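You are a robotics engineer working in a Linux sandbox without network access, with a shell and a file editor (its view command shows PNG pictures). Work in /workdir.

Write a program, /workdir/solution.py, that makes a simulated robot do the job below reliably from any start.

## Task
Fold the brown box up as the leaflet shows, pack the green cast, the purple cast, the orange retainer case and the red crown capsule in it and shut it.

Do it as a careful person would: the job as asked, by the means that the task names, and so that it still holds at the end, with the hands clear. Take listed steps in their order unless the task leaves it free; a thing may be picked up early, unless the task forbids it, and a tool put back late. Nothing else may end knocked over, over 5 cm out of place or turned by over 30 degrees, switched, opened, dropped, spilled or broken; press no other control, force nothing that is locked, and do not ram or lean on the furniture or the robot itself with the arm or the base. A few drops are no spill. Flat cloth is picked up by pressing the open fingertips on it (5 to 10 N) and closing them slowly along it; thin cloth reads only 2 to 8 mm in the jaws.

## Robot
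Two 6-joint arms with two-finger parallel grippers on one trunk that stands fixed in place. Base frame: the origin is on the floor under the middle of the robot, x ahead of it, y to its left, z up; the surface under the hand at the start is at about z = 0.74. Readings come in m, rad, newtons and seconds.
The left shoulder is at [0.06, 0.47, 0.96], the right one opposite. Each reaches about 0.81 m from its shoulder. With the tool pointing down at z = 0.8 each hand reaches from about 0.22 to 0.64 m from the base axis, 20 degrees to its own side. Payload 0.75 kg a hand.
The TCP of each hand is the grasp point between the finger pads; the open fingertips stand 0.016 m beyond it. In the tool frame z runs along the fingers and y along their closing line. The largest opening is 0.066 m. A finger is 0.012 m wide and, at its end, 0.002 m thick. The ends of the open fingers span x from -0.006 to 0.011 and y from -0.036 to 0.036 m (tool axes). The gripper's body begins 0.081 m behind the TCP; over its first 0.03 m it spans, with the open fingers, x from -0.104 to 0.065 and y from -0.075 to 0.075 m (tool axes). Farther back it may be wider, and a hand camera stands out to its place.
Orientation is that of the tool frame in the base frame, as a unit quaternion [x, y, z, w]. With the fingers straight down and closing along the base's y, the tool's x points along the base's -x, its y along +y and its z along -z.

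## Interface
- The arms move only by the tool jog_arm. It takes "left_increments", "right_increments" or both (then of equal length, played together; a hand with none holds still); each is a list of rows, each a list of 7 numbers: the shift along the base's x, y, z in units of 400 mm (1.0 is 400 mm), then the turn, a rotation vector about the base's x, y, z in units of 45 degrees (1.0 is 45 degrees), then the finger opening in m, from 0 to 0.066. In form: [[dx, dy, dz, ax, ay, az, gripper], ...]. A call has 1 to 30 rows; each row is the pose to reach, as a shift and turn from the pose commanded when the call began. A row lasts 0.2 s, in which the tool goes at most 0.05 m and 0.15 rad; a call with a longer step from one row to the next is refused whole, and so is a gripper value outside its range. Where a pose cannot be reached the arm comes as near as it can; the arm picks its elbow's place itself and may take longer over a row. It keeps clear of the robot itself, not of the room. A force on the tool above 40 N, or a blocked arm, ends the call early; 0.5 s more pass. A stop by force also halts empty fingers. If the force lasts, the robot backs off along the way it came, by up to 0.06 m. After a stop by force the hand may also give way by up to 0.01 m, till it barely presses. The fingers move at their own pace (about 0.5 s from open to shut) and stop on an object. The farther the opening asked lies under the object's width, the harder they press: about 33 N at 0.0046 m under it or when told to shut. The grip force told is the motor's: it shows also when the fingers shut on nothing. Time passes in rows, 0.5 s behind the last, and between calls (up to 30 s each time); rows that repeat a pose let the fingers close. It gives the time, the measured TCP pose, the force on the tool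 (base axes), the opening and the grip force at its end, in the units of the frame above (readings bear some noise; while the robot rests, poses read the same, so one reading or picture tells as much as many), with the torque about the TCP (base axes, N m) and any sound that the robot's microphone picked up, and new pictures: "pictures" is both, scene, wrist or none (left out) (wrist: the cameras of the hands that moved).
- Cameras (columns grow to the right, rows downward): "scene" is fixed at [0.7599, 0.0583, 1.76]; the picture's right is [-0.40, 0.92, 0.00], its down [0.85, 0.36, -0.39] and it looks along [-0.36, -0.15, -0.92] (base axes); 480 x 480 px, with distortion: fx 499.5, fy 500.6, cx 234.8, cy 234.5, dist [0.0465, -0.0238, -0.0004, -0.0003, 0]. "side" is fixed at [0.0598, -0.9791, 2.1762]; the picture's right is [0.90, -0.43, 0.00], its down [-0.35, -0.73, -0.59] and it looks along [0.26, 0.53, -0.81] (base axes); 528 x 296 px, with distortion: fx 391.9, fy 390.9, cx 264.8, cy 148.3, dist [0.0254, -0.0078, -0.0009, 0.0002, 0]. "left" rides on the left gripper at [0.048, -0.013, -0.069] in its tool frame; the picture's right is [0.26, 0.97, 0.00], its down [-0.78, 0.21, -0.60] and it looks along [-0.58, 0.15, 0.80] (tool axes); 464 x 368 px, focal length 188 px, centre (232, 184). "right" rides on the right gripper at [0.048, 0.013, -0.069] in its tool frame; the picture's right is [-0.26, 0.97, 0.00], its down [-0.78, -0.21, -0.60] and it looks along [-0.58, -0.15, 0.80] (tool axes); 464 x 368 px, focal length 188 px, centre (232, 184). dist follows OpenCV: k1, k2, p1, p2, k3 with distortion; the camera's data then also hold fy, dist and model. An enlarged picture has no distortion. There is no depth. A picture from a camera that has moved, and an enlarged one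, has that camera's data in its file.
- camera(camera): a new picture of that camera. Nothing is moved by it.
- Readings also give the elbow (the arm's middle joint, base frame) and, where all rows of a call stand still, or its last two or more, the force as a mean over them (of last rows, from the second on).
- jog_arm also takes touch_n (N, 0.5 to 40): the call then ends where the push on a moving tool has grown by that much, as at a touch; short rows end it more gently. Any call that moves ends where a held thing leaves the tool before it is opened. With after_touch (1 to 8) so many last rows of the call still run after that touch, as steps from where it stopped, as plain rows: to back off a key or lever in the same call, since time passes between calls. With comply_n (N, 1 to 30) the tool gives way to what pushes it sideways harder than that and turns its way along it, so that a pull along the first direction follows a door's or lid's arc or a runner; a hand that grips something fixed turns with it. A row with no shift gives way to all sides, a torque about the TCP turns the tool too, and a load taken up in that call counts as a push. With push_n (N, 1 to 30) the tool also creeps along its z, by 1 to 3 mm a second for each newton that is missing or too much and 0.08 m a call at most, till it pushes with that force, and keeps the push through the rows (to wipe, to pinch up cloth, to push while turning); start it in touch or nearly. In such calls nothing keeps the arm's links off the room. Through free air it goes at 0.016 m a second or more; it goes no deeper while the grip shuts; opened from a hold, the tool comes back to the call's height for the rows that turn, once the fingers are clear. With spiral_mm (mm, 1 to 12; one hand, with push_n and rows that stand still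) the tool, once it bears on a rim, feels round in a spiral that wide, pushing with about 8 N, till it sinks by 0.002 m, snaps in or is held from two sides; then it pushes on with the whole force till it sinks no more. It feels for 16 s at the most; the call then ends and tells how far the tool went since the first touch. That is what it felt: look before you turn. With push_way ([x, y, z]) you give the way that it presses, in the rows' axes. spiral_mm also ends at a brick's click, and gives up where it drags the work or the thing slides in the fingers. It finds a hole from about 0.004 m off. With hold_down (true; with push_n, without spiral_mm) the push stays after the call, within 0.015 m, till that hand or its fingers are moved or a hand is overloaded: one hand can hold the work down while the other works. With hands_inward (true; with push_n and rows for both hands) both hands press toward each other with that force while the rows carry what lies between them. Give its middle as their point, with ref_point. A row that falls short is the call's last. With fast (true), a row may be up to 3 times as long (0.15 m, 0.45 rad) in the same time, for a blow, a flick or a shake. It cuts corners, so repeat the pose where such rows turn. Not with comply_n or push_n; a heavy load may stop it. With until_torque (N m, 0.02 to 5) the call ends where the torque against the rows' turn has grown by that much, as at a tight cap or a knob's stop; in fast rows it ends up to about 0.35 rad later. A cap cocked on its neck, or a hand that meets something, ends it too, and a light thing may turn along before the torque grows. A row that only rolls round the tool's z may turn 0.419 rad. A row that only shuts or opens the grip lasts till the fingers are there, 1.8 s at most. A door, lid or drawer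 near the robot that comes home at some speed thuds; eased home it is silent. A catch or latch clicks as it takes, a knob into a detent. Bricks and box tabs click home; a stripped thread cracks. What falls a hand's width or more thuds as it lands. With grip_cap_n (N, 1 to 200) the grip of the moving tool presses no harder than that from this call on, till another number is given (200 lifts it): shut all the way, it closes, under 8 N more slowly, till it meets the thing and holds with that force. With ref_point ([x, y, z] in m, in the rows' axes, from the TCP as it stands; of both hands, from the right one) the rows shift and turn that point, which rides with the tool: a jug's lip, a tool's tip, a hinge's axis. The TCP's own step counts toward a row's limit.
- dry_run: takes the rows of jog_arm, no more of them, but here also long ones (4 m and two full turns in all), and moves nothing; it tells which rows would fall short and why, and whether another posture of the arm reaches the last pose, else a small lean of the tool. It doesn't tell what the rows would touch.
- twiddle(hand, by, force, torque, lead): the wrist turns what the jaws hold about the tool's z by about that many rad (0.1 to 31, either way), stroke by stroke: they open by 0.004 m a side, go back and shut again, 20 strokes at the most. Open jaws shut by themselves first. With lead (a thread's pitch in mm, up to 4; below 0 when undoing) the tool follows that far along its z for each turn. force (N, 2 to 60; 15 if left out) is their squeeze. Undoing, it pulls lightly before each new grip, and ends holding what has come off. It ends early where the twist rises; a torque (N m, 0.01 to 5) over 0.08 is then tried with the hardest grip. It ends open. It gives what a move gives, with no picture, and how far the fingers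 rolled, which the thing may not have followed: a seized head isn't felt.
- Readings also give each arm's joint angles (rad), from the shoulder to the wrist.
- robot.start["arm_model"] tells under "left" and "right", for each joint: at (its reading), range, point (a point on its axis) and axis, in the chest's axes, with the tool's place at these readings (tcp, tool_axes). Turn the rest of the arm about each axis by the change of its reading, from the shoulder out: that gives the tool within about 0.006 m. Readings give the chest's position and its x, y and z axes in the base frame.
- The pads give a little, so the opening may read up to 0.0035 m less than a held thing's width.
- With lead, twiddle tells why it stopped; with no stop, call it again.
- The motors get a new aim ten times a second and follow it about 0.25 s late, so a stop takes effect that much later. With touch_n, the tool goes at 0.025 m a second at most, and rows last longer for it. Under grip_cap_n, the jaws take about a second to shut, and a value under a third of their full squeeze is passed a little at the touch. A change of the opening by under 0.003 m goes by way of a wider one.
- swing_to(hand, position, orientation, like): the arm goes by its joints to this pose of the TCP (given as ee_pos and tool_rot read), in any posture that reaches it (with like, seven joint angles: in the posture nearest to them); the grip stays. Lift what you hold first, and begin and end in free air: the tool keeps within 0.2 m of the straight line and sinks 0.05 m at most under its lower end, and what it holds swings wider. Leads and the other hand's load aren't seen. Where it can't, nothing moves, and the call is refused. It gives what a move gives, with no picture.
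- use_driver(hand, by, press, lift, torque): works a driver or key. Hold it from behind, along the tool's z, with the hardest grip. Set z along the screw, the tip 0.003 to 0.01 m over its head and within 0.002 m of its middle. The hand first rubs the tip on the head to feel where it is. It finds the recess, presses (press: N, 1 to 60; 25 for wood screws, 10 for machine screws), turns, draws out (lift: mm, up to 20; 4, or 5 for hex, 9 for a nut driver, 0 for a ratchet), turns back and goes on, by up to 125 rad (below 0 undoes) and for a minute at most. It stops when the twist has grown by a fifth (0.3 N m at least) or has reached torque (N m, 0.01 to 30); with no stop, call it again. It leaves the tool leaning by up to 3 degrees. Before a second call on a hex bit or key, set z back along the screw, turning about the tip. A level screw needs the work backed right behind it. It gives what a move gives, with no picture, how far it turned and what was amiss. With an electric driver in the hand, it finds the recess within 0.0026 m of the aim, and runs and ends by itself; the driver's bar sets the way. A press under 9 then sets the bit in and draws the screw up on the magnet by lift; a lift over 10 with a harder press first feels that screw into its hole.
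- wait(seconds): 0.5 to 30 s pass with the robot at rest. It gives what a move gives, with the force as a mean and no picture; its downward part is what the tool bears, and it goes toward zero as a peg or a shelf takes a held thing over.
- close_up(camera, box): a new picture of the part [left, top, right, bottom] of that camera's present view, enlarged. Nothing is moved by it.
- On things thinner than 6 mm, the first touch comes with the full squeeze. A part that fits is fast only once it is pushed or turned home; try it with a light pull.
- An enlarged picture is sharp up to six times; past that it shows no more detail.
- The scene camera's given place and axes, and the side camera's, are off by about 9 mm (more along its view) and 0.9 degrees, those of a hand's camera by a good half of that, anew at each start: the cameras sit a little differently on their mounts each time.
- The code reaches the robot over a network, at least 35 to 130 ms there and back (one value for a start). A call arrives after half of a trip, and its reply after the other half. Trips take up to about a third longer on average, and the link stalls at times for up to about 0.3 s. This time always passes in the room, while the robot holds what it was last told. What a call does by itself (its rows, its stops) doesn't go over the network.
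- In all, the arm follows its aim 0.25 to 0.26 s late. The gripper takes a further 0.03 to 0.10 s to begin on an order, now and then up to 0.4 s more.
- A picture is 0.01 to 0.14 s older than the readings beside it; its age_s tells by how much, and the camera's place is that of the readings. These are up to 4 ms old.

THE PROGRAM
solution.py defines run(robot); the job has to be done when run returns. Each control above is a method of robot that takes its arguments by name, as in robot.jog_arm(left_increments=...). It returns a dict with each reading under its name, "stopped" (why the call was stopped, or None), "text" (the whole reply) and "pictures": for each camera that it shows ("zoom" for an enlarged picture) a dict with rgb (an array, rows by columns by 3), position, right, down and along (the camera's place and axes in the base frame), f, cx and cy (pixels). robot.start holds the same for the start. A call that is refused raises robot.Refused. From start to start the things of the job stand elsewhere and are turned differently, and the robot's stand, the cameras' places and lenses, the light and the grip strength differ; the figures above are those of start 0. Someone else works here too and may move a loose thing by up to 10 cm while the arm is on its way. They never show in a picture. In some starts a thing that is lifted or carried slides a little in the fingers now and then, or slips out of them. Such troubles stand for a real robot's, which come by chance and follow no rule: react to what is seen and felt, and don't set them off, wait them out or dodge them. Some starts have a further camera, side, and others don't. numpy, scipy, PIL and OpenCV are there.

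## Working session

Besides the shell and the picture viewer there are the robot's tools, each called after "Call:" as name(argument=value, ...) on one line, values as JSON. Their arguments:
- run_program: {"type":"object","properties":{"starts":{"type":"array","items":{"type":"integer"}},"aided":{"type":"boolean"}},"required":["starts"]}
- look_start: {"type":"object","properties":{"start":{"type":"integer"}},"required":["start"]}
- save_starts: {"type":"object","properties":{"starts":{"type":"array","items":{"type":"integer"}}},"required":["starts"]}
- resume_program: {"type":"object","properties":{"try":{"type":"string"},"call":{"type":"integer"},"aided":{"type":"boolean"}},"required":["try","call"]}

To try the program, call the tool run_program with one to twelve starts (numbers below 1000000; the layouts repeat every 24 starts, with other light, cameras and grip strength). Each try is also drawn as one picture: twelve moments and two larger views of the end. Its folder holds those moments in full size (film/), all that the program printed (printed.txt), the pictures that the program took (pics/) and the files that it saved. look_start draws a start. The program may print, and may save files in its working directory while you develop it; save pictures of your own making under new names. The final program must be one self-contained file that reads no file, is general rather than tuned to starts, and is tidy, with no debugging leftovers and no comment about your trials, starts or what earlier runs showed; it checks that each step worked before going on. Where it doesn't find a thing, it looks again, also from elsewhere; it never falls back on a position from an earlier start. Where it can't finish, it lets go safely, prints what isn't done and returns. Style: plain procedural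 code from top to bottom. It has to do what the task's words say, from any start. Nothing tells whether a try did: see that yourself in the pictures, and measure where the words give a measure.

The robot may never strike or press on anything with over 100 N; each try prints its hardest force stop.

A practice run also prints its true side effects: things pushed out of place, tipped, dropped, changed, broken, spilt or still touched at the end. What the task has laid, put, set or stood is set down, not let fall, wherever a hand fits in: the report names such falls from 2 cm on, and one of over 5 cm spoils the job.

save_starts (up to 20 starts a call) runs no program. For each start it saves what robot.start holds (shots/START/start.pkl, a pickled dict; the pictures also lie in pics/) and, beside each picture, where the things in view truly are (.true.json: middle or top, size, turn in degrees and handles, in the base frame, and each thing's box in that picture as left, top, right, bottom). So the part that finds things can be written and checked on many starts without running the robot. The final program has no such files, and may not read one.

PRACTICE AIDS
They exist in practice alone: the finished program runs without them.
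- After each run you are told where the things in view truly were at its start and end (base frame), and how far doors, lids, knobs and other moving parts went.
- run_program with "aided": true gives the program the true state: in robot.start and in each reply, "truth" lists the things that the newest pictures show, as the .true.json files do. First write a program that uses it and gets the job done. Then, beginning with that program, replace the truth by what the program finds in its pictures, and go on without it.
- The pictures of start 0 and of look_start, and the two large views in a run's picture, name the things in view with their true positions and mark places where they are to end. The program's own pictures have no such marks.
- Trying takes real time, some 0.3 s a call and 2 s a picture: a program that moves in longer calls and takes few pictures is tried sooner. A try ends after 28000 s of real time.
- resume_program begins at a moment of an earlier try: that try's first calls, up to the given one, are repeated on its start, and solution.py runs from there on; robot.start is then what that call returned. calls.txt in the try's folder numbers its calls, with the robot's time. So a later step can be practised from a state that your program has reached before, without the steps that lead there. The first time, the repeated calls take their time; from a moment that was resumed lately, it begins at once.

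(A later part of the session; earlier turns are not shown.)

Call:
run_program(starts=[148,149,150,151,152,153,154,155,156,157,158,159])

```text
start 148: the program ran to its end; ended at 954 s after 414 calls; force stops 0; side effects: none; picture: runs/079_start148/film.png
truly, at the start (base frame, m): brown box middle [0.32, 0.013, 0.741], turned -12.0 degrees; green cast middle [0.433, -0.315, 0.758], turned 85.0 degrees; brown box inside top [0.32, 0.014, 0.743], turned -12.0 degrees; purple cast middle [0.339, -0.222, 0.758], turned 85.0 degrees; orange retainer case middle [0.33, -0.307, 0.757], turned 85.0 degrees; red crown capsule middle [0.44, -0.226, 0.755], turned 85.0 degrees; brown box front wall middle [0.299, -0.089, 0.741], turned to -0.0 degrees (shut 90.0, open 0.0); brown box wall top middle [0.294, -0.115, 0.741], turned to -0.0 degrees (shut 90.0, open 0.0); brown box left side middle [0.208, 0.036, 0.741], turned to 0.0 degrees (shut 90.0, open 0.0); brown box left front ear middle [0.187, -0.069, 0.741], turned to -0.0 degrees (shut 90.0, open 0.0); brown box inner wall middle [0.289, -0.14, 0.741], turned to 0.0 degrees (shut 90.0, open 0.0); brown box right side middle [0.432, -0.01, 0.741], turned to 0.0 degrees (shut 90.0, open 0.0); brown box back wall middle [0.341, 0.115, 0.741], turned to -0.0 degrees (shut 90.0, open 0.0); brown box right front ear middle [0.41, -0.115, 0.741], turned to -0.0 degrees (shut 90.0, open 0.0); brown box left back ear middle [0.229, 0.137, 0.741], turned to 0.0 degrees (shut 90.0, open 0.0); brown box right back ear middle [0.452, 0.092, 0.741], turned to 0.0 degrees (shut 90.0, open 0.0)
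truly, at the end (base frame, m): brown box middle [0.377, -0.027, 0.741], turned -2.0 degrees; green cast middle [0.339, 0.01, 0.757], turned 89.0 degrees; brown box inside top [0.377, -0.025, 0.743], turned -2.0 degrees; purple cast middle [0.415, 0.011, 0.757], turned 88.0 degrees; orange retainer case middle [0.336, -0.061, 0.756], turned 89.0 degrees; red crown capsule middle [0.413, -0.059, 0.754], turned 89.0 degrees; teal t-shirt middle [0.336, -0.55, 0.785], its own corners (two of the hem, then the upper outer ends) [[0.38, -0.414, 0.746], [0.355, -0.55, 0.745], [0.259, -0.464, 0.747], [0.415, -0.48, 0.745]], the middle of its top edge [0.327, -0.689, 0.753], 13% lying open; folded teal t-shirt middle [0.401, 0.503, 0.769], turned -89.0 degrees; folded teal t-shirt middle [0.407, 0.507, 0.749], turned -91.0 degrees; dispatch tray middle [0.385, -0.268, 0.746], turned 85.0 degrees; grey laundry basket middle [0.465, -0.55, 0.765], turned -90.0 degrees; brown box wall top middle [0.374, -0.105, 0.787], turned to 82.6 degrees (shut 90.0, open 0.0); brown box left front ear middle [0.311, -0.103, 0.765], turned to 89.6 degrees (shut 90.0, open 0.0); teal t-shirt middle [0.586, -0.55, 0.785], its own corners (two of the hem, then the upper outer ends) [[0.61, -0.409, 0.746], [0.604, -0.548, 0.745], [0.498, -0.476, 0.747], [0.654, -0.47, 0.745]], the middle of its top edge [0.596, -0.69, 0.753], 13% lying open; brown box front wall middle [0.374, -0.109, 0.764], turned to 89.4 degrees (shut 90.0, open 0.0); brown box inner wall middle [0.375, -0.102, 0.765], turned to 96.4 degrees (shut 90.0, open 0.0)
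truly, parts that move: brown box front wall turns from 90 (shut) to 0 (open) degrees: -0 at the start, -0.1 to 90.6 on the way, 89.4 at the end; brown box wall top turns from 90 (shut) to 0 (open) degrees: -0 at the start, -0 to 96.7 on the way, 82.6 at the end; brown box left side turns from 90 (shut) to 0 (open) degrees: 0 at the start, -0.1 to 148.6 on the way, 89 at the end; brown box left front ear turns from 90 (shut) to 0 (open) degrees: -0 at the start, -36 to 138 on the way, 89.6 at the end; brown box inner wall turns from 90 (shut) to 0 (open) degrees: 0 at the start, 0 to 111.1 on the way, 96.4 at the end; brown box right side turns from 90 (shut) to 0 (open) degrees: 0 at the start, 0 to 157.1 on the way, 89.6 at the end; brown box back wall turns from 90 (shut) to 0 (open) degrees: -0 at the start, -1.3 to 90.6 on the way, 89.9 at the end; brown box right front ear turns from 90 (shut) to 0 (open) degrees: -0 at the start, -67.2 to 137.9 on the way, 89.6 at the end
The box is packed and shut.

start 149: the program ran to its end; ended at 992 s after 426 calls; force stops 1, the hardest at 40 N; side effects: none; picture: runs/079_start149/film.png
truly, at the start (base frame, m): brown box middle [0.394, 0.043, 0.741], turned -17.0 degrees; green cast middle [0.462, -0.225, 0.758], turned -93.0 degrees; brown box inside top [0.394, 0.045, 0.743], turned -17.0 degrees; purple cast middle [0.559, -0.314, 0.758], turned -93.0 degrees; orange retainer case middle [0.565, -0.228, 0.757], turned -93.0 degrees; red crown capsule middle [0.459, -0.314, 0.755], turned -93.0 degrees; brown box left side middle [0.285, 0.076, 0.741], turned to 0.0 degrees (shut 90.0, open 0.0); brown box front wall middle [0.364, -0.057, 0.741], turned to -0.0 degrees (shut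 90.0, open 0.0); brown box wall top middle [0.357, -0.082, 0.741], turned to -0.0 degrees (shut 90.0, open 0.0); brown box left front ear middle [0.254, -0.026, 0.741], turned to -0.0 degrees (shut 90.0, open 0.0); brown box back wall middle [0.424, 0.143, 0.741], turned to -0.0 degrees (shut 90.0, open 0.0); brown box inner wall middle [0.349, -0.106, 0.741], turned to 0.0 degrees (shut 90.0, open 0.0); brown box left back ear middle [0.315, 0.175, 0.741], turned to 0.0 degrees (shut 90.0, open 0.0); brown box right side middle [0.503, 0.01, 0.741], turned to 0.0 degrees (shut 90.0, open 0.0); brown box right front ear middle [0.472, -0.092, 0.741], turned to -0.0 degrees (shut 90.0, open 0.0); brown box right back ear middle [0.533, 0.109, 0.741], turned to 0.0 degrees (shut 90.0, open 0.0)
truly, at the end (base frame, m): brown box middle [0.38, -0.037, 0.741], turned -4.0 degrees; green cast middle [0.345, 0.002, 0.757], turned -96.0 degrees; brown box inside top [0.38, -0.035, 0.743], turned -4.0 degrees; purple cast middle [0.42, 0.002, 0.757], turned -90.0 degrees; orange retainer case middle [0.34, -0.07, 0.756], turned -93.0 degrees; red crown capsule middle [0.417, -0.071, 0.754], turned -93.0 degrees; teal t-shirt middle [0.436, -0.55, 0.785], its own corners (two of the hem, then the upper outer ends) [[0.48, -0.414, 0.746], [0.455, -0.55, 0.745], [0.359, -0.464, 0.747], [0.515, -0.48, 0.745]], the middle of its top edge [0.427, -0.689, 0.753], 13% lying open; folded teal t-shirt middle [0.501, 0.503, 0.769], turned -89.0 degrees; folded teal t-shirt middle [0.507, 0.507, 0.749], turned -91.0 degrees; dispatch tray middle [0.511, -0.269, 0.746], turned -93.0 degrees; brown box wall top middle [0.375, -0.115, 0.787], turned to 83.8 degrees (shut 90.0, open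 0.0); brown box left front ear middle [0.312, -0.111, 0.764], turned to 89.6 degrees (shut 90.0, open 0.0); brown box front wall middle [0.375, -0.118, 0.764], turned to 89.4 degrees (shut 90.0, open 0.0); brown box inner wall middle [0.375, -0.111, 0.765], turned to 95.2 degrees (shut 90.0, open 0.0); brown box lid flap middle [0.375, -0.107, 0.769], turned to 89.0 degrees (shut 90.0, open 0.0); grey laundry basket middle [0.565, -0.55, 0.765], turned -90.0 degrees
truly, parts that move: brown box left side turns from 90 (shut) to 0 (open) degrees: 0 at the start, 0 to 148.1 on the way, 88.8 at the end; brown box front wall turns from 90 (shut) to 0 (open) degrees: -0 at the start, -0.1 to 90.6 on the way, 89.4 at the end; brown box wall top turns from 90 (shut) to 0 (open) degrees: -0 at the start, -0 to 97.3 on the way, 83.8 at the end; brown box left front ear turns from 90 (shut) to 0 (open) degrees: -0 at the start, -33.9 to 138.3 on the way, 89.6 at the end; brown box back wall turns from 90 (shut) to 0 (open) degrees: -0 at the start, -1.4 to 90.6 on the way, 89.6 at the end; brown box inner wall turns from 90 (shut) to 0 (open) degrees: 0 at the start, 0 to 109.5 on the way, 95.2 at the end; brown box left back ear turns from 90 (shut) to 0 (open) degrees: 0 at the start, -33.8 to 138.3 on the way, 89.5 at the end; brown box right side turns from 90 (shut) to 0 (open) degrees: 0 at the start, 0 to 152.7 on the way, 89.5 at the end
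The box is packed and shut.

start 150: the program ran to its end; ended at 996 s after 436 calls; force stops 0; side effects: none; picture: runs/079_start150/film.png
truly, at the start (base frame, m): brown box middle [0.395, 0.009, 0.741], turned 3.0 degrees; green cast middle [0.509, -0.306, 0.758], turned 94.0 degrees; brown box inside top [0.395, 0.011, 0.743], turned 3.0 degrees; purple cast middle [0.402, -0.229, 0.758], turned 94.0 degrees; orange retainer case middle [0.406, -0.315, 0.757], turned 94.0 degrees; red crown capsule middle [0.502, -0.217, 0.755], turned 94.0 degrees; brown box back wall middle [0.39, 0.113, 0.741], turned to -0.0 degrees (shut 90.0, open 0.0); brown box left side middle [0.281, 0.004, 0.741], turned to 0.0 degrees (shut 90.0, open 0.0); brown box left back ear middle [0.277, 0.107, 0.741], turned to 0.0 degrees (shut 90.0, open 0.0); brown box front wall middle [0.4, -0.095, 0.741], turned to -0.0 degrees (shut 90.0, open 0.0); brown box lid middle [0.386, 0.212, 0.741], turned to 0.0 degrees (shut 90.0, open 0.0); brown box right side middle [0.509, 0.014, 0.741], turned to 0.0 degrees (shut 90.0, open 0.0); brown box right back ear middle [0.504, 0.118, 0.741], turned to 0.0 degrees (shut 90.0, open 0.0); brown box left lid wing middle [0.282, 0.21, 0.741], turned to 0.0 degrees (shut 90.0, open 0.0); brown box left front ear middle [0.286, -0.103, 0.741], turned to -0.0 degrees (shut 90.0, open 0.0); brown box wall top middle [0.401, -0.121, 0.741], turned to -0.0 degrees (shut 90.0, open 0.0)
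truly, at the end (base frame, m): brown box middle [0.381, -0.024, 0.741], turned -3.0 degrees; green cast middle [0.343, 0.014, 0.757], turned 88.0 degrees; brown box inside top [0.381, -0.023, 0.743], turned -3.0 degrees; purple cast middle [0.419, 0.013, 0.757], turned 88.0 degrees; orange retainer case middle [0.34, -0.057, 0.756], turned 89.0 degrees; red crown capsule middle [0.417, -0.055, 0.754], turned 88.0 degrees; teal t-shirt middle [0.436, -0.55, 0.785], its own corners (two of the hem, then the upper outer ends) [[0.48, -0.414, 0.746], [0.454, -0.55, 0.745], [0.359, -0.464, 0.747], [0.515, -0.48, 0.745]], the middle of its top edge [0.427, -0.69, 0.753], 13% lying open; folded teal t-shirt middle [0.502, 0.503, 0.769], turned -89.0 degrees; folded teal t-shirt middle [0.507, 0.507, 0.749], turned -91.0 degrees; dispatch tray middle [0.455, -0.267, 0.746], turned 94.0 degrees; brown box wall top middle [0.377, -0.103, 0.787], turned to 82.9 degrees (shut 90.0, open 0.0); brown box left front ear middle [0.314, -0.1, 0.765], turned to 89.6 degrees (shut 90.0, open 0.0); grey laundry basket middle [0.565, -0.55, 0.765], turned -90.0 degrees; brown box front wall middle [0.377, -0.106, 0.764], turned to 89.4 degrees (shut 90.0, open 0.0); brown box lid flap middle [0.378, -0.095, 0.771], turned to 90.0 degrees (shut 90.0, open 0.0); brown box inner wall middle [0.378, -0.099, 0.765], turned to 96.1 degrees (shut 90.0, open 0.0)
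truly, parts that move: brown box back wall turns from 90 (shut) to 0 (open) degrees: -0 at the start, -1.3 to 90.6 on the way, 89.4 at the end; brown box left side turns from 90 (shut) to 0 (open) degrees: 0 at the start, -0.1 to 149.3 on the way, 89 at the end; brown box left back ear turns from 90 (shut) to 0 (open) degrees: 0 at the start, -38.6 to 138.6 on the way, 89.5 at the end; brown box front wall turns from 90 (shut) to 0 (open) degrees: -0 at the start, -0.1 to 90.7 on the way, 89.4 at the end; brown box lid turns from 90 (shut) to 0 (open) degrees: 0 at the start, -15.7 to 89.7 on the way, 89.7 at the end; brown box right side turns from 90 (shut) to 0 (open) degrees: 0 at the start, 0 to 149 on the way, 89.7 at the end; brown box right back ear turns from 90 (shut) to 0 (open) degrees: 0 at the start, -38.9 to 137.7 on the way, 89.5 at the end; brown box left lid wing turns from 90 (shut) to 0 (open) degrees: 0 at the start, 0 to 142.3 on the way, 87.4 at the end
The box is packed and shut.

start 151: the program ran to its end; ended at 1044 s after 469 calls; force stops 0; side effects: none; picture: runs/079_start151/film.png
truly, at the start (base frame, m): brown box middle [0.434, 0.003, 0.741], turned -1.0 degrees; green cast middle [0.404, -0.223, 0.758], turned -93.0 degrees; brown box inside top [0.434, 0.004, 0.743], turned -1.0 degrees; purple cast middle [0.502, -0.312, 0.758], turned -93.0 degrees; orange retainer case middle [0.508, -0.226, 0.757], turned -93.0 degrees; red crown capsule middle [0.402, -0.312, 0.755], turned -93.0 degrees; dispatch tray middle [0.454, -0.267, 0.746], turned -93.0 degrees; brown box left side middle [0.319, 0.005, 0.741], turned to 0.0 degrees (shut 90.0, open 0.0); brown box left back ear middle [0.322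, 0.109, 0.741], turned to 0.0 degrees (shut 90.0, open 0.0); brown box left front ear middle [0.317, -0.102, 0.741], turned to -0.0 degrees (shut 90.0, open 0.0); teal t-shirt middle [0.436, -0.55, 0.785], its own corners (two of the hem, then the upper outer ends) [[0.48, -0.414, 0.746], [0.454, -0.55, 0.745], [0.359, -0.464, 0.747], [0.515, -0.48, 0.745]], the middle of its top edge [0.427, -0.69, 0.753], 13% lying open; brown box inner wall middle [0.43, -0.153, 0.741], turned to 0.0 degrees (shut 90.0, open 0.0); brown box back wall middle [0.436, 0.107, 0.741], turned to -0.0 degrees (shut 90.0, open 0.0); brown box wall top middle [0.431, -0.127, 0.741], turned to -0.0 degrees (shut 90.0, open 0.0); brown box front wall middle [0.431, -0.102, 0.741], turned to -0.0 degrees (shut 90.0, open 0.0); brown box left lid wing middle [0.334, 0.211, 0.741], turned to 0.0 degrees (shut 90.0, open 0.0)
truly, at the end (base frame, m): brown box middle [0.391, -0.024, 0.741], turned -2.0 degrees; green cast middle [0.354, 0.016, 0.757], turned -93.0 degrees; brown box inside top [0.391, -0.022, 0.743], turned -2.0 degrees; purple cast middle [0.429, 0.013, 0.757], turned -90.0 degrees; orange retainer case middle [0.351, -0.056, 0.756], turned -92.0 degrees; red crown capsule middle [0.425, -0.059, 0.754], turned -92.0 degrees; teal t-shirt middle [0.436, -0.55, 0.785], its own corners (two of the hem, then the upper outer ends) [[0.48, -0.414, 0.746], [0.454, -0.55, 0.745], [0.359, -0.464, 0.747], [0.515, -0.48, 0.745]], the middle of its top edge [0.427, -0.69, 0.753], 13% lying open; folded teal t-shirt middle [0.502, 0.503, 0.769], turned -89.0 degrees; folded teal t-shirt middle [0.507, 0.507, 0.749], turned -91.0 degrees; dispatch tray middle [0.454, -0.267, 0.746], turned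 -93.0 degrees; brown box wall top middle [0.388, -0.102, 0.787], turned to 84.5 degrees (shut 90.0, open 0.0); brown box left front ear middle [0.325, -0.1, 0.765], turned to 89.6 degrees (shut 90.0, open 0.0); grey laundry basket middle [0.565, -0.55, 0.765], turned -90.0 degrees; brown box front wall middle [0.388, -0.106, 0.764], turned to 89.4 degrees (shut 90.0, open 0.0); brown box lid flap middle [0.389, -0.094, 0.771], turned to 88.8 degrees (shut 90.0, open 0.0); brown box inner wall middle [0.388, -0.098, 0.765], turned to 94.6 degrees (shut 90.0, open 0.0)
truly, parts that move: brown box left side turns from 90 (shut) to 0 (open) degrees: 0 at the start, -0.1 to 148.9 on the way, 89 at the end; brown box left back ear turns from 90 (shut) to 0 (open) degrees: 0 at the start, -37 to 137.8 on the way, 89.5 at the end; brown box left front ear turns from 90 (shut) to 0 (open) degrees: -0 at the start, -37 to 138.3 on the way, 89.6 at the end; brown box inner wall turns from 90 (shut) to 0 (open) degrees: 0 at the start, 0 to 110.6 on the way, 94.6 at the end; brown box back wall turns from 90 (shut) to 0 (open) degrees: -0 at the start, -1.4 to 90.6 on the way, 88.9 at the end; brown box wall top turns from 90 (shut) to 0 (open) degrees: -0 at the start, -0 to 97.4 on the way, 84.5 at the end; brown box front wall turns from 90 (shut) to 0 (open) degrees: -0 at the start, -0.1 to 91 on the way, 89.4 at the end; brown box left lid wing turns from 90 (shut) to 0 (open) degrees: 0 at the start, -0.2 to 145 on the way, 87.4 at the end
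The box is packed and shut.

start 152: the program ran to its end; ended at 1037 s after 460 calls; force stops 1, the hardest at 40 N; side effects: none; picture: runs/079_start152/film.png
truly, at the start (base frame, m): brown box middle [0.351, 0.011, 0.741], turned -2.0 degrees; green cast middle [0.339, -0.219, 0.758], turned -92.0 degrees; brown box inside top [0.351, 0.013, 0.743], turned -2.0 degrees; purple cast middle [0.438, -0.306, 0.758], turned -92.0 degrees; orange retainer case middle [0.442, -0.22, 0.757], turned -92.0 degrees; red crown capsule middle [0.338, -0.308, 0.755], turned -92.0 degrees; brown box back wall middle [0.354, 0.115, 0.741], turned to -0.0 degrees (shut 90.0, open 0.0); brown box left side middle [0.237, 0.015, 0.741], turned to 0.0 degrees (shut 90.0, open 0.0); brown box right side middle [0.465, 0.007, 0.741], turned to 0.0 degrees (shut 90.0, open 0.0); brown box left back ear middle [0.241, 0.119, 0.741], turned to 0.0 degrees (shut 90.0, open 0.0); brown box right back ear middle [0.468, 0.111, 0.741], turned to 0.0 degrees (shut 90.0, open 0.0); brown box front wall middle [0.347, -0.093, 0.741], turned to -0.0 degrees (shut 90.0, open 0.0); brown box wall top middle [0.346, -0.119, 0.741], turned to -0.0 degrees (shut 90.0, open 0.0); brown box lid middle [0.358, 0.214, 0.741], turned to 0.0 degrees (shut 90.0, open 0.0); brown box left front ear middle [0.233, -0.091, 0.741], turned to -0.0 degrees (shut 90.0, open 0.0); brown box right front ear middle [0.461, -0.099, 0.741], turned to -0.0 degrees (shut 90.0, open 0.0)
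truly, at the end (base frame, m): brown box middle [0.382, -0.033, 0.741], turned -4.0 degrees; green cast middle [0.346, 0.004, 0.757], turned -95.0 degrees; brown box inside top [0.382, -0.031, 0.743], turned -4.0 degrees; purple cast middle [0.421, 0.003, 0.757], turned -92.0 degrees; orange retainer case middle [0.342, -0.065, 0.756], turned -95.0 degrees; red crown capsule middle [0.419, -0.066, 0.754], turned -93.0 degrees; teal t-shirt middle [0.386, -0.55, 0.785], its own corners (two of the hem, then the upper outer ends) [[0.43, -0.414, 0.746], [0.404, -0.55, 0.745], [0.309, -0.464, 0.747], [0.465, -0.48, 0.745]], the middle of its top edge [0.377, -0.69, 0.753], 13% lying open; folded teal t-shirt middle [0.452, 0.503, 0.769], turned -89.0 degrees; folded teal t-shirt middle [0.457, 0.507, 0.749], turned -91.0 degrees; dispatch tray middle [0.389, -0.263, 0.746], turned -92.0 degrees; grey laundry basket middle [0.515, -0.55, 0.765], turned -90.0 degrees; brown box wall top middle [0.377, -0.111, 0.786], turned to 93.7 degrees (shut 90.0, open 0.0); brown box left front ear middle [0.314, -0.107, 0.764], turned to 89.6 degrees (shut 90.0, open 0.0); brown box front wall middle [0.377, -0.115, 0.764], turned to 89.4 degrees (shut 90.0, open 0.0); brown box lid flap middle [0.378, -0.103, 0.771], turned to 87.3 degrees (shut 90.0, open 0.0); brown box inner wall middle [0.377, -0.108, 0.764], turned to 85.4 degrees (shut 90.0, open 0.0)
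truly, parts that move: brown box back wall turns from 90 (shut) to 0 (open) degrees: -0 at the start, -1.3 to 90.6 on the way, 87.1 at the end; brown box left side turns from 90 (shut) to 0 (open) degrees: 0 at the start, 0 to 149 on the way, 89.8 at the end; brown box right side turns from 90 (shut) to 0 (open) degrees: 0 at the start, 0 to 152.3 on the way, 89.8 at the end; brown box left back ear turns from 90 (shut) to 0 (open) degrees: 0 at the start, -38.9 to 138 on the way, 89.4 at the end; brown box right back ear turns from 90 (shut) to 0 (open) degrees: 0 at the start, -51.5 to 137.4 on the way, 89.4 at the end; brown box front wall turns from 90 (shut) to 0 (open) degrees: -0 at the start, -0.1 to 90.9 on the way, 89.4 at the end; brown box wall top turns from 90 (shut) to 0 (open) degrees: -0 at the start, -0 to 97.3 on the way, 93.7 at the end; brown box lid turns from 90 (shut) to 0 (open) degrees: 0 at the start, -13.1 to 92.1 on the way, 92 at the end
The box is packed and shut.

start 153: the program ran to its end; ended at 1045 s after 451 calls; force stops 0; side effects: none; picture: runs/079_start153/film.png
truly, at the start (base frame, m): brown box middle [0.432, 0.002, 0.741], turned -16.0 degrees; green cast middle [0.5, -0.329, 0.758], turned 88.0 degrees; brown box inside top [0.433, 0.004, 0.743], turned -16.0 degrees; purple cast middle [0.4, -0.242, 0.758], turned 88.0 degrees; orange retainer case middle [0.397, -0.328, 0.757], turned 88.0 degrees; red crown capsule middle [0.501, -0.24, 0.755], turned 88.0 degrees; brown box left side middle [0.323, 0.034, 0.741], turned to 0.0 degrees (shut 90.0, open 0.0); teal t-shirt middle [0.336, -0.55, 0.785], its own corners (two of the hem, then the upper outer ends) [[0.38, -0.414, 0.746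], [0.354, -0.55, 0.745], [0.259, -0.464, 0.747], [0.415, -0.48, 0.745]], the middle of its top edge [0.327, -0.69, 0.753], 13% lying open; brown box left back ear middle [0.352, 0.133, 0.741], turned to 0.0 degrees (shut 90.0, open 0.0); brown box left front ear middle [0.293, -0.069, 0.741], turned to -0.0 degrees (shut 90.0, open 0.0); brown box back wall middle [0.461, 0.102, 0.741], turned to -0.0 degrees (shut 90.0, open 0.0); brown box front wall middle [0.403, -0.098, 0.741], turned to -0.0 degrees (shut 90.0, open 0.0); grey laundry basket middle [0.465, -0.55, 0.765], turned -90.0 degrees; brown box wall top middle [0.396, -0.123, 0.741], turned to -0.0 degrees (shut 90.0, open 0.0); brown box inner wall middle [0.389, -0.147, 0.741], turned to 0.0 degrees (shut 90.0, open 0.0); brown box left lid wing middle [0.39, 0.229, 0.741], turned to 0.0 degrees (shut 90.0, open 0.0)
truly, at the end (base frame, m): brown box middle [0.371, -0.03, 0.741], turned -3.0 degrees; green cast middle [0.335, 0.008, 0.757], turned 87.0 degrees; brown box inside top [0.371, -0.029, 0.743], turned -3.0 degrees; purple cast middle [0.411, 0.01, 0.757], turned 87.0 degrees; orange retainer case middle [0.332, -0.058, 0.756], turned 88.0 degrees; red crown capsule middle [0.406, -0.063, 0.754], turned 87.0 degrees; teal t-shirt middle [0.336, -0.55, 0.785], its own corners (two of the hem, then the upper outer ends) [[0.38, -0.414, 0.746], [0.354, -0.55, 0.745], [0.259, -0.464, 0.747], [0.415, -0.48, 0.745]], the middle of its top edge [0.327, -0.69, 0.753], 13% lying open; folded teal t-shirt middle [0.402, 0.503, 0.769], turned -89.0 degrees; folded teal t-shirt middle [0.407, 0.507, 0.749], turned -91.0 degrees; dispatch tray middle [0.449, -0.285, 0.746], turned 88.0 degrees; grey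 laundry basket middle [0.465, -0.55, 0.765], turned -90.0 degrees; brown box wall top middle [0.367, -0.109, 0.786], turned to 94.9 degrees (shut 90.0, open 0.0); brown box left front ear middle [0.304, -0.105, 0.764], turned to 89.6 degrees (shut 90.0, open 0.0); brown box front wall middle [0.367, -0.112, 0.764], turned to 89.4 degrees (shut 90.0, open 0.0); brown box inner wall middle [0.368, -0.105, 0.764], turned to 84.2 degrees (shut 90.0, open 0.0); teal t-shirt middle [0.586, -0.55, 0.785], its own corners (two of the hem, then the upper outer ends) [[0.61, -0.41, 0.746], [0.604, -0.548, 0.745], [0.498, -0.476, 0.747], [0.654, -0.471, 0.745]], the middle of its top edge [0.596, -0.69, 0.753], 13% lying open
truly, parts that move: brown box left side turns from 90 (shut) to 0 (open) degrees: 0 at the start, -0.1 to 148.1 on the way, 89.8 at the end; brown box left back ear turns from 90 (shut) to 0 (open) degrees: 0 at the start, -33.9 to 137.9 on the way, 89.4 at the end; brown box left front ear turns from 90 (shut) to 0 (open) degrees: -0 at the start, -33.9 to 137.9 on the way, 89.6 at the end; brown box back wall turns from 90 (shut) to 0 (open) degrees: -0 at the start, -1.4 to 90.6 on the way, 87.3 at the end; brown box front wall turns from 90 (shut) to 0 (open) degrees: -0 at the start, -0.1 to 90.7 on the way, 89.4 at the end; brown box wall top turns from 90 (shut) to 0 (open) degrees: -0 at the start, -0 to 97.7 on the way, 94.9 at the end; brown box inner wall turns from 90 (shut) to 0 (open) degrees: 0 at the start, 0 to 110 on the way, 84.2 at the end; brown box left lid wing turns from 90 (shut) to 0 (open) degrees: 0 at the start, 0 to 143.7 on the way, 87.6 at the end
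The box is packed and shut.

start 154: the program ran to its end; ended at 1015 s after 448 calls; force stops 0; side effects: none; picture: runs/079_start154/film.png
truly, at the start (base frame, m): brown box middle [0.478, 0.019, 0.741], turned 4.0 degrees; green cast middle [0.409, -0.228, 0.758], turned -94.0 degrees; brown box inside top [0.478, 0.021, 0.743], turned 4.0 degrees; purple cast middle [0.505, -0.319, 0.758], turned -94.0 degrees; orange retainer case middle [0.512, -0.233, 0.757], turned -94.0 degrees; red crown capsule middle [0.405, -0.317, 0.755], turned -94.0 degrees; brown box left side middle [0.365, 0.012, 0.741], turned to 0.0 degrees (shut 90.0, open 0.0); dispatch tray middle [0.458, -0.274, 0.746], turned -94.0 degrees; brown box left back ear middle [0.358, 0.115, 0.741], turned to 0.0 degrees (shut 90.0, open 0.0); brown box left front ear middle [0.372, -0.095, 0.741], turned to -0.0 degrees (shut 90.0, open 0.0); teal t-shirt middle [0.386, -0.55, 0.785], its own corners (two of the hem, then the upper outer ends) [[0.43, -0.414, 0.746], [0.404, -0.55, 0.745], [0.309, -0.464, 0.747], [0.465, -0.48, 0.745]], the middle of its top edge [0.377, -0.69, 0.753], 13% lying open; brown box inner wall middle [0.489, -0.136, 0.741], turned to 0.0 degrees (shut 90.0, open 0.0); brown box left lid wing middle [0.361, 0.218, 0.741], turned to 0.0 degrees (shut 90.0, open 0.0); brown box back wall middle [0.472, 0.123, 0.741], turned to -0.0 degrees (shut 90.0, open 0.0); brown box wall top middle [0.487, -0.111, 0.741], turned to -0.0 degrees (shut 90.0, open 0.0); brown box front wall middle [0.485, -0.085, 0.741], turned to -0.0 degrees (shut 90.0, open 0.0)
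truly, at the end (base frame, m): brown box middle [0.385, -0.023, 0.741], turned -3.0 degrees; green cast middle [0.348, 0.018, 0.757], turned -93.0 degrees; brown box inside top [0.385, -0.021, 0.743], turned -3.0 degrees; purple cast middle [0.423, 0.016, 0.757], turned -90.0 degrees; orange retainer case middle [0.344, -0.056, 0.756], turned -93.0 degrees; red crown capsule middle [0.42, -0.055, 0.754], turned -93.0 degrees; teal t-shirt middle [0.386, -0.55, 0.785], its own corners (two of the hem, then the upper outer ends) [[0.43, -0.414, 0.746], [0.404, -0.55, 0.745], [0.309, -0.464, 0.747], [0.465, -0.48, 0.745]], the middle of its top edge [0.377, -0.69, 0.753], 13% lying open; folded teal t-shirt middle [0.452, 0.503, 0.769], turned -89.0 degrees; folded teal t-shirt middle [0.457, 0.507, 0.749], turned -91.0 degrees; dispatch tray middle [0.458, -0.274, 0.746], turned -94.0 degrees; grey laundry basket middle [0.515, -0.55, 0.765], turned -90.0 degrees; brown box wall top middle [0.381, -0.102, 0.787], turned to 83.4 degrees (shut 90.0, open 0.0); brown box left front ear middle [0.317, -0.098, 0.765], turned to 89.6 degrees (shut 90.0, open 0.0); brown box front wall middle [0.381, -0.105, 0.764], turned to 89.4 degrees (shut 90.0, open 0.0); brown box inner wall middle [0.381, -0.098, 0.765], turned to 95.6 degrees (shut 90.0, open 0.0); brown box lid flap middle [0.381, -0.094, 0.771], turned to 88.8 degrees (shut 90.0, open 0.0)
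truly, parts that move: brown box left side turns from 90 (shut) to 0 (open) degrees: 0 at the start, -0.1 to 149.5 on the way, 89 at the end; brown box left back ear turns from 90 (shut) to 0 (open) degrees: 0 at the start, -39.7 to 136.2 on the way, 89.5 at the end; brown box left front ear turns from 90 (shut) to 0 (open) degrees: -0 at the start, -39.7 to 138.1 on the way, 89.6 at the end; brown box inner wall turns from 90 (shut) to 0 (open) degrees: 0 at the start, 0 to 109.7 on the way, 95.6 at the end; brown box left lid wing turns from 90 (shut) to 0 (open) degrees: 0 at the start, 0 to 143.2 on the way, 87.4 at the end; brown box back wall turns from 90 (shut) to 0 (open) degrees: -0 at the start, -1.3 to 90.6 on the way, 89.1 at the end; brown box wall top turns from 90 (shut) to 0 (open) degrees: -0 at the start, -0 to 97.7 on the way, 83.4 at the end; brown box front wall turns from 90 (shut) to 0 (open) degrees: -0 at the start, -0.1 to 90.7 on the way, 89.4 at the end
The box is packed and shut.

start 155: the program ran to its end; ended at 1021 s after 434 calls; force stops 0; side effects: none; picture: runs/079_start155/film.png
truly, at the start (base frame, m): brown box middle [0.39, 0.0, 0.741], turned 2.0 degrees; green cast middle [0.363, -0.237, 0.758], turned -88.0 degrees; brown box inside top [0.39, 0.002, 0.743], turned 2.0 degrees; purple cast middle [0.468, -0.317, 0.758], turned -88.0 degrees; orange retainer case middle [0.466, -0.231, 0.757], turned -88.0 degrees; red crown capsule middle [0.368, -0.326, 0.755], turned -88.0 degrees; brown box left side middle [0.276, -0.005, 0.741], turned to 0.0 degrees (shut 90.0, open 0.0); brown box left front ear middle [0.28, -0.111, 0.741], turned to -0.0 degrees (shut 90.0, open 0.0); brown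 box left back ear middle [0.272, 0.099, 0.741], turned to 0.0 degrees (shut 90.0, open 0.0); brown box front wall middle [0.394, -0.104, 0.741], turned to -0.0 degrees (shut 90.0, open 0.0); brown box back wall middle [0.386, 0.104, 0.741], turned to -0.0 degrees (shut 90.0, open 0.0); brown box wall top middle [0.395, -0.13, 0.741], turned to -0.0 degrees (shut 90.0, open 0.0); brown box inner wall middle [0.396, -0.155, 0.741], turned to 0.0 degrees (shut 90.0, open 0.0); dispatch tray middle [0.416, -0.277, 0.746], turned -88.0 degrees; brown box left lid wing middle [0.277, 0.202, 0.741], turned to 0.0 degrees (shut 90.0, open 0.0); brown box right side middle [0.504, 0.005, 0.741], turned to 0.0 degrees (shut 90.0, open 0.0)
truly, at the end (base frame, m): brown box middle [0.385, -0.032, 0.741], turned -3.0 degrees; green cast middle [0.348, 0.008, 0.757], turned -94.0 degrees; brown box inside top [0.385, -0.03, 0.743], turned -3.0 degrees; purple cast middle [0.424, 0.008, 0.757], turned -91.0 degrees; orange retainer case middle [0.345, -0.062, 0.756], turned -94.0 degrees; red crown capsule middle [0.422, -0.061, 0.754], turned -93.0 degrees; teal t-shirt middle [0.436, -0.55, 0.785], its own corners (two of the hem, then the upper outer ends) [[0.48, -0.414, 0.746], [0.455, -0.55, 0.745], [0.359, -0.464, 0.747], [0.515, -0.48, 0.745]], the middle of its top edge [0.427, -0.689, 0.753], 13% lying open; dispatch tray middle [0.416, -0.277, 0.746], turned -88.0 degrees; folded teal t-shirt middle [0.501, 0.503, 0.769], turned -89.0 degrees; folded teal t-shirt middle [0.507, 0.507, 0.749], turned -91.0 degrees; brown box wall top middle [0.382, -0.11, 0.787], turned to 83.7 degrees (shut 90.0, open 0.0); brown box left front ear middle [0.319, -0.107, 0.764],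 turned to 89.6 degrees (shut 90.0, open 0.0); grey laundry basket middle [0.565, -0.55, 0.765], turned -90.0 degrees; brown box front wall middle [0.381, -0.113, 0.764], turned to 89.4 degrees (shut 90.0, open 0.0); brown box inner wall middle [0.382, -0.106, 0.765], turned to 95.4 degrees (shut 90.0, open 0.0); brown box lid flap middle [0.382, -0.102, 0.762], turned to 85.2 degrees (shut 90.0, open 0.0)
truly, parts that move: brown box left side turns from 90 (shut) to 0 (open) degrees: 0 at the start, -0.1 to 149.7 on the way, 89.6 at the end; brown box left front ear turns from 90 (shut) to 0 (open) degrees: -0 at the start, -40.8 to 138.4 on the way, 89.6 at the end; brown box left back ear turns from 90 (shut) to 0 (open) degrees: 0 at the start, -40.8 to 137.1 on the way, 89.4 at the end; brown box front wall turns from 90 (shut) to 0 (open) degrees: -0 at the start, -0.1 to 90.8 on the way, 89.4 at the end; brown box back wall turns from 90 (shut) to 0 (open) degrees: -0 at the start, -1.3 to 90.6 on the way, 88 at the end; brown box wall top turns from 90 (shut) to 0 (open) degrees: -0 at the start, -0 to 97.6 on the way, 83.7 at the end; brown box inner wall turns from 90 (shut) to 0 (open) degrees: 0 at the start, 0 to 109.3 on the way, 95.4 at the end; brown box left lid wing turns from 90 (shut) to 0 (open) degrees: 0 at the start, -0.3 to 142.3 on the way, 87.6 at the end
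The box is packed and shut.

start 156: the program ran to its end; ended at 1091 s after 488 calls; force stops 0; side effects: none; picture: runs/079_start156/film.png
truly, at the start (base frame, m): brown box middle [0.402, 0.047, 0.741], turned 21.0 degrees; green cast middle [0.362, -0.224, 0.758], turned -97.0 degrees; brown box inside top [0.401, 0.048, 0.743], turned 21.0 degrees; purple cast middle [0.454, -0.319, 0.758], turned -97.0 degrees; orange retainer case middle [0.465, -0.234, 0.757], turned -97.0 degrees; red crown capsule middle [0.354, -0.312, 0.755], turned -97.0 degrees; brown box left side middle [0.296, 0.005, 0.741], turned to 0.0 degrees (shut 90.0, open 0.0); brown box back wall middle [0.365, 0.144, 0.741], turned to -0.0 degrees (shut 90.0, open 0.0); brown box left back ear middle [0.258, 0.102, 0.741], turned to 0.0 degrees (shut 90.0, open 0.0); dispatch tray middle [0.409, -0.271, 0.746], turned -97.0 degrees; brown box front wall middle [0.44, -0.051, 0.741], turned to -0.0 degrees (shut 90.0, open 0.0); brown box left front ear middle [0.334, -0.094, 0.741], turned to -0.0 degrees (shut 90.0, open 0.0); brown box right side middle [0.509, 0.088, 0.741], turned to 0.0 degrees (shut 90.0, open 0.0); brown box wall top middle [0.449, -0.075, 0.741], turned to -0.0 degrees (shut 90.0, open 0.0); brown box right back ear middle [0.471, 0.184, 0.741], turned to 0.0 degrees (shut 90.0, open 0.0); brown box lid middle [0.329, 0.236, 0.741], turned to 0.0 degrees (shut 90.0, open 0.0)
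truly, at the end (base frame, m): brown box middle [0.383, -0.031, 0.741], turned -3.0 degrees; green cast middle [0.347, 0.011, 0.757], turned -94.0 degrees; brown box inside top [0.384, -0.029, 0.743], turned -3.0 degrees; purple cast middle [0.422, 0.004, 0.757], turned -92.0 degrees; orange retainer case middle [0.341, -0.063, 0.756], turned -94.0 degrees; red crown capsule middle [0.42, -0.063, 0.754], turned -93.0 degrees; teal t-shirt middle [0.386, -0.55, 0.785], its own corners (two of the hem, then the upper outer ends) [[0.43, -0.414, 0.746], [0.404, -0.55, 0.745], [0.309, -0.464, 0.747], [0.465, -0.48, 0.745]], the middle of its top edge [0.377, -0.69, 0.753], 13% lying open; folded teal t-shirt middle [0.452, 0.503, 0.769], turned -89.0 degrees; folded teal t-shirt middle [0.457, 0.507, 0.749], turned -91.0 degrees; dispatch tray middle [0.409, -0.271, 0.746], turned -97.0 degrees; grey laundry basket middle [0.515, -0.55, 0.765], turned -90.0 degrees; brown box wall top middle [0.379, -0.109, 0.787], turned to 82.6 degrees (shut 90.0, open 0.0); brown box left front ear middle [0.316, -0.106, 0.764], turned to 89.6 degrees (shut 90.0, open 0.0); brown box front wall middle [0.379, -0.113, 0.764], turned to 89.4 degrees (shut 90.0, open 0.0); brown box inner wall middle [0.379, -0.106, 0.765], turned to 96.4 degrees (shut 90.0, open 0.0); brown box lid flap middle [0.38, -0.101, 0.769], turned to 86.8 degrees (shut 90.0, open 0.0)
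truly, parts that move: brown box left side turns from 90 (shut) to 0 (open) degrees: 0 at the start, -0.1 to 147.6 on the way, 89.2 at the end; brown box back wall turns from 90 (shut) to 0 (open) degrees: -0 at the start, -1.4 to 90.6 on the way, 87.1 at the end; brown box left back ear turns from 90 (shut) to 0 (open) degrees: 0 at the start, -31.5 to 138.2 on the way, 89.3 at the end; brown box front wall turns from 90 (shut) to 0 (open) degrees: -0 at the start, -0.1 to 91.1 on the way, 89.4 at the end; brown box left front ear turns from 90 (shut) to 0 (open) degrees: -0 at the start, -31.5 to 138.4 on the way, 89.6 at the end; brown box right side turns from 90 (shut) to 0 (open) degrees: 0 at the start, 0 to 147.3 on the way, 89.9 at the end; brown box wall top turns from 90 (shut) to 0 (open) degrees: -0 at the start, -0 to 97.2 on the way, 82.6 at the end; brown box right back ear turns from 90 (shut) to 0 (open) degrees: 0 at the start, -30.5 to 138.7 on the way, 89.4 at the end
Trying to crease the sides: the left hand has no hold of the card.
Trying to pack the green cast: the green cast has slipped from the fingers.
The box is packed and shut.

start 157: the program ran to its end; ended at 1021 s after 442 calls; force stops 0; side effects: none; picture: runs/079_start157/film.png
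truly, at the start (base frame, m): brown box middle [0.359, 0.021, 0.741], turned -7.0 degrees; green cast middle [0.35, -0.239, 0.758], turned -85.0 degrees; brown box inside top [0.36, 0.023, 0.743], turned -7.0 degrees; purple cast middle [0.459, -0.314, 0.758], turned -85.0 degrees; orange retainer case middle [0.453, -0.228, 0.757], turned -85.0 degrees; red crown capsule middle [0.359, -0.327, 0.755], turned -85.0 degrees; brown box left side middle [0.246, 0.036, 0.741], turned to 0.0 degrees (shut 90.0, open 0.0); brown box left front ear middle [0.233, -0.07, 0.741], turned to -0.0 degrees (shut 90.0, open 0.0); brown box front wall middle [0.346, -0.082, 0.741], turned to -0.0 degrees (shut 90.0, open 0.0); brown box wall top middle [0.343, -0.108, 0.741], turned to -0.0 degrees (shut 90.0, open 0.0); brown box inner wall middle [0.339, -0.133, 0.741], turned to 0.0 degrees (shut 90.0, open 0.0); brown box left back ear middle [0.26, 0.138, 0.741], turned to 0.0 degrees (shut 90.0, open 0.0); brown box back wall middle [0.373, 0.124, 0.741], turned to -0.0 degrees (shut 90.0, open 0.0); brown box right side middle [0.473, 0.006, 0.741], turned to 0.0 degrees (shut 90.0, open 0.0); brown box right front ear middle [0.459, -0.1, 0.741], turned to -0.0 degrees (shut 90.0, open 0.0); dispatch tray middle [0.405, -0.276, 0.746], turned -85.0 degrees
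truly, at the end (base frame, m): brown box middle [0.38, -0.032, 0.741], turned -2.0 degrees; green cast middle [0.343, 0.007, 0.757], turned -94.0 degrees; brown box inside top [0.38, -0.03, 0.743], turned -2.0 degrees; purple cast middle [0.42, 0.009, 0.757], turned -90.0 degrees; orange retainer case middle [0.341, -0.067, 0.756], turned -92.0 degrees; red crown capsule middle [0.418, -0.062, 0.754], turned -91.0 degrees; teal t-shirt middle [0.386, -0.55, 0.785], its own corners (two of the hem, then the upper outer ends) [[0.43, -0.414, 0.746], [0.404, -0.55, 0.745], [0.309, -0.464, 0.747], [0.465, -0.48, 0.745]], the middle of its top edge [0.377, -0.69, 0.753], 13% lying open; folded teal t-shirt middle [0.452, 0.503, 0.769], turned -89.0 degrees; folded teal t-shirt middle [0.457, 0.507, 0.749], turned -91.0 degrees; dispatch tray middle [0.405, -0.276, 0.746], turned -85.0 degrees; grey laundry basket middle [0.515, -0.55, 0.765], turned -90.0 degrees; brown box wall top middle [0.378, -0.111, 0.787], turned to 81.6 degrees (shut 90.0, open 0.0); brown box left front ear middle [0.315, -0.108, 0.764], turned to 89.6 degrees (shut 90.0, open 0.0); brown box front wall middle [0.378, -0.114, 0.764], turned to 89.4 degrees (shut 90.0, open 0.0); brown box inner wall middle [0.378, -0.107, 0.765], turned to 97.4 degrees (shut 90.0, open 0.0); brown box lid flap middle [0.378, -0.103, 0.769], turned to 89.6 degrees (shut 90.0, open 0.0)
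truly, parts that move: brown box left side turns from 90 (shut) to 0 (open) degrees: 0 at the start, 0 to 148.6 on the way, 89 at the end; brown box left front ear turns from 90 (shut) to 0 (open) degrees: -0 at the start, -36.5 to 138.1 on the way, 89.6 at the end; brown box front wall turns from 90 (shut) to 0 (open) degrees: -0 at the start, -0.1 to 91.2 on the way, 89.4 at the end; brown box wall top turns from 90 (shut) to 0 (open) degrees: -0 at the start, -0 to 97.2 on the way, 81.6 at the end; brown box inner wall turns from 90 (shut) to 0 (open) degrees: 0 at the start, 0 to 110.5 on the way, 97.4 at the end; brown box left back ear turns from 90 (shut) to 0 (open) degrees: 0 at the start, -36.4 to 138.3 on the way, 89.6 at the end; brown box back wall turns from 90 (shut) to 0 (open) degrees: -0 at the start, -0.4 to 90.6 on the way, 89.9 at the end; brown box right side turns from 90 (shut) to 0 (open) degrees: 0 at the start, -0.1 to 147.3 on the way, 89.3 at the end
Trying to crease the sides: the left hand has no hold of the card.
The box is packed and shut.

start 158: the program ran to its end; ended at 1035 s after 447 calls; force stops 0; side effects: none; picture: runs/079_start158/film.png
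truly, at the start (base frame, m): brown box middle [0.398, 0.01, 0.741], turned 17.0 degrees; green cast middle [0.364, -0.231, 0.758], turned -88.0 degrees; brown box inside top [0.397, 0.012, 0.743], turned 17.0 degrees; purple cast middle [0.469, -0.311, 0.758], turned -88.0 degrees; orange retainer case middle [0.467, -0.225, 0.757], turned -88.0 degrees; red crown capsule middle [0.369, -0.32, 0.755], turned -88.0 degrees; brown box left side middle [0.288, -0.022, 0.741], turned to 0.0 degrees (shut 90.0, open 0.0); brown box back wall middle [0.368, 0.11, 0.741], turned to -0.0 degrees (shut 90.0, open 0.0); brown box left back ear middle [0.259, 0.077, 0.741], turned to 0.0 degrees (shut 90.0, open 0.0); brown box front wall middle [0.427, -0.089, 0.741], turned to -0.0 degrees (shut 90.0, open 0.0); dispatch tray middle [0.417, -0.271, 0.746], turned -88.0 degrees; brown box left front ear middle [0.319, -0.124, 0.741], turned to -0.0 degrees (shut 90.0, open 0.0); brown box right side middle [0.507, 0.043, 0.741], turned to 0.0 degrees (shut 90.0, open 0.0); brown box wall top middle [0.435, -0.114, 0.741], turned to -0.0 degrees (shut 90.0, open 0.0); brown box right back ear middle [0.477, 0.142, 0.741], turned to 0.0 degrees (shut 90.0, open 0.0); teal t-shirt middle [0.436, -0.55, 0.785], its own corners (two of the hem, then the upper outer ends) [[0.48, -0.414, 0.746], [0.455, -0.55, 0.745], [0.359, -0.464, 0.747], [0.515, -0.48, 0.745]], the middle of its top edge [0.427, -0.689, 0.753], 13% lying open
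truly, at the end (base frame, m): brown box middle [0.38, -0.02, 0.741], turned -3.0 degrees; green cast middle [0.343, 0.021, 0.757], turned -95.0 degrees; brown box inside top [0.38, -0.018, 0.743], turned -3.0 degrees; purple cast middle [0.419, 0.02, 0.757], turned -91.0 degrees; orange retainer case middle [0.339, -0.048, 0.756], turned -94.0 degrees; red crown capsule middle [0.417, -0.051, 0.754], turned -93.0 degrees; teal t-shirt middle [0.436, -0.55, 0.785], its own corners (two of the hem, then the upper outer ends) [[0.48, -0.414, 0.746], [0.455, -0.55, 0.745], [0.359, -0.464, 0.747], [0.515, -0.48, 0.745]], the middle of its top edge [0.427, -0.689, 0.753], 13% lying open; dispatch tray middle [0.417, -0.271, 0.746], turned -88.0 degrees; folded teal t-shirt middle [0.501, 0.504, 0.769], turned -89.0 degrees; folded teal t-shirt middle [0.507, 0.507, 0.749], turned -91.0 degrees; brown box wall top middle [0.376, -0.098, 0.786], turned to 93.7 degrees (shut 90.0, open 0.0); brown box left front ear middle [0.313, -0.095, 0.764], turned to 89.6 degrees (shut 90.0, open 0.0); brown box front wall middle [0.375, -0.102, 0.764], turned to 89.4 degrees (shut 90.0, open 0.0); grey laundry basket middle [0.565, -0.55, 0.765], turned -90.0 degrees; brown box lid flap middle [0.376, -0.09, 0.771], turned to 87.4 degrees (shut 90.0, open 0.0); brown box inner wall middle [0.376, -0.095, 0.764], turned to 85.4 degrees (shut 90.0, open 0.0)
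truly, parts that move: brown box left side turns from 90 (shut) to 0 (open) degrees: 0 at the start, -0.1 to 147.7 on the way, 89.8 at the end; brown box back wall turns from 90 (shut) to 0 (open) degrees: -0 at the start, -1.3 to 90.6 on the way, 87.1 at the end; brown box left back ear turns from 90 (shut) to 0 (open) degrees: 0 at the start, -32.2 to 138 on the way, 89.4 at the end; brown box front wall turns from 90 (shut) to 0 (open) degrees: -0 at the start, -0.1 to 90.7 on the way, 89.4 at the end; brown box left front ear turns from 90 (shut) to 0 (open) degrees: -0 at the start, -32.3 to 138 on the way, 89.6 at the end; brown box right side turns from 90 (shut) to 0 (open) degrees: 0 at the start, 0 to 154.1 on the way, 89.8 at the end; brown box wall top turns from 90 (shut) to 0 (open) degrees: -0 at the start, -0 to 97.2 on the way, 93.7 at the end; brown box right back ear turns from 90 (shut) to 0 (open) degrees: 0 at the start, -57.3 to 137.9 on the way, 89.4 at the end
The box is packed and shut.

start 159: the program ran to its end; ended at 1056 s after 451 calls; force stops 0; side effects: none; picture: runs/079_start159/film.png
truly, at the start (base frame, m): brown box middle [0.38, 0.018, 0.741], turned 0.0 degrees; green cast middle [0.328, -0.244, 0.758], turned -88.0 degrees; brown box inside top [0.38, 0.02, 0.743], turned 0.0 degrees; purple cast middle [0.433, -0.324, 0.758], turned -88.0 degrees; orange retainer case middle [0.431, -0.238, 0.757], turned -88.0 degrees; red crown capsule middle [0.333, -0.333, 0.755], turned -88.0 degrees; brown box back wall middle [0.381, 0.123, 0.741], turned to -0.0 degrees (shut 90.0, open 0.0); brown box left side middle [0.266, 0.019, 0.741], turned to -0.0 degrees (shut 90.0, open 0.0); brown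 box left back ear middle [0.267, 0.123, 0.741], turned to 0.0 degrees (shut 90.0, open 0.0); dispatch tray middle [0.382, -0.284, 0.746], turned -88.0 degrees; brown box front wall middle [0.379, -0.086, 0.741], turned to -0.0 degrees (shut 90.0, open 0.0); brown box right side middle [0.494, 0.018, 0.741], turned to 0.0 degrees (shut 90.0, open 0.0); brown box left front ear middle [0.265, -0.088, 0.741], turned to -0.0 degrees (shut 90.0, open 0.0); brown box wall top middle [0.379, -0.112, 0.741], turned to -0.0 degrees (shut 90.0, open 0.0); brown box right back ear middle [0.495, 0.121, 0.741], turned to 0.0 degrees (shut 90.0, open 0.0); teal t-shirt middle [0.436, -0.55, 0.785], its own corners (two of the hem, then the upper outer ends) [[0.48, -0.414, 0.746], [0.455, -0.55, 0.745], [0.359, -0.464, 0.747], [0.515, -0.48, 0.745]], the middle of its top edge [0.427, -0.689, 0.753], 13% lying open
truly, at the end (base frame, m): brown box middle [0.385, -0.029, 0.741], turned -5.0 degrees; green cast middle [0.351, 0.013, 0.757], turned -97.0 degrees; brown box inside top [0.385, -0.027, 0.743], turned -5.0 degrees; purple cast middle [0.426, 0.008, 0.757], turned -92.0 degrees; orange retainer case middle [0.345, -0.06, 0.756], turned -95.0 degrees; red crown capsule middle [0.421, -0.063, 0.754], turned -94.0 degrees; teal t-shirt middle [0.436, -0.55, 0.785], its own corners (two of the hem, then the upper outer ends) [[0.48, -0.414, 0.746], [0.455, -0.55, 0.745], [0.359, -0.464, 0.747], [0.515, -0.48, 0.745]], the middle of its top edge [0.427, -0.689, 0.753], 13% lying open; dispatch tray middle [0.382, -0.284, 0.746], turned -88.0 degrees; folded teal t-shirt middle [0.501, 0.503, 0.769], turned -89.0 degrees; folded teal t-shirt middle [0.507, 0.507, 0.749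], turned -91.0 degrees; brown box wall top middle [0.379, -0.107, 0.787], turned to 82.3 degrees (shut 90.0, open 0.0); brown box left front ear middle [0.316, -0.102, 0.764], turned to 89.6 degrees (shut 90.0, open 0.0); brown box front wall middle [0.379, -0.11, 0.764], turned to 89.4 degrees (shut 90.0, open 0.0); grey laundry basket middle [0.565, -0.55, 0.765], turned -90.0 degrees; brown box inner wall middle [0.379, -0.103, 0.765], turned to 96.8 degrees (shut 90.0, open 0.0); brown box lid flap middle [0.38, -0.098, 0.762], turned to 84.5 degrees (shut 90.0, open 0.0)
truly, parts that move: brown box back wall turns from 90 (shut) to 0 (open) degrees: -0 at the start, -0.5 to 90.6 on the way, 87.3 at the end; brown box left side turns from 90 (shut) to 0 (open) degrees: -0 at the start, -0 to 148.3 on the way, 89.7 at the end; brown box left back ear turns from 90 (shut) to 0 (open) degrees: 0 at the start, -35.1 to 136.7 on the way, 89.4 at the end; brown box front wall turns from 90 (shut) to 0 (open) degrees: -0 at the start, -0.1 to 91.1 on the way, 89.4 at the end; brown box right side turns from 90 (shut) to 0 (open) degrees: 0 at the start, 0 to 147.3 on the way, 89.8 at the end; brown box left front ear turns from 90 (shut) to 0 (open) degrees: -0 at the start, -35.1 to 138.3 on the way, 89.6 at the end; brown box wall top turns from 90 (shut) to 0 (open) degrees: -0 at the start, -0 to 97.7 on the way, 82.3 at the end; brown box right back ear turns from 90 (shut) to 0 (open) degrees: 0 at the start, -31 to 138 on the way, 89.4 at the end
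The box is packed and shut.
```

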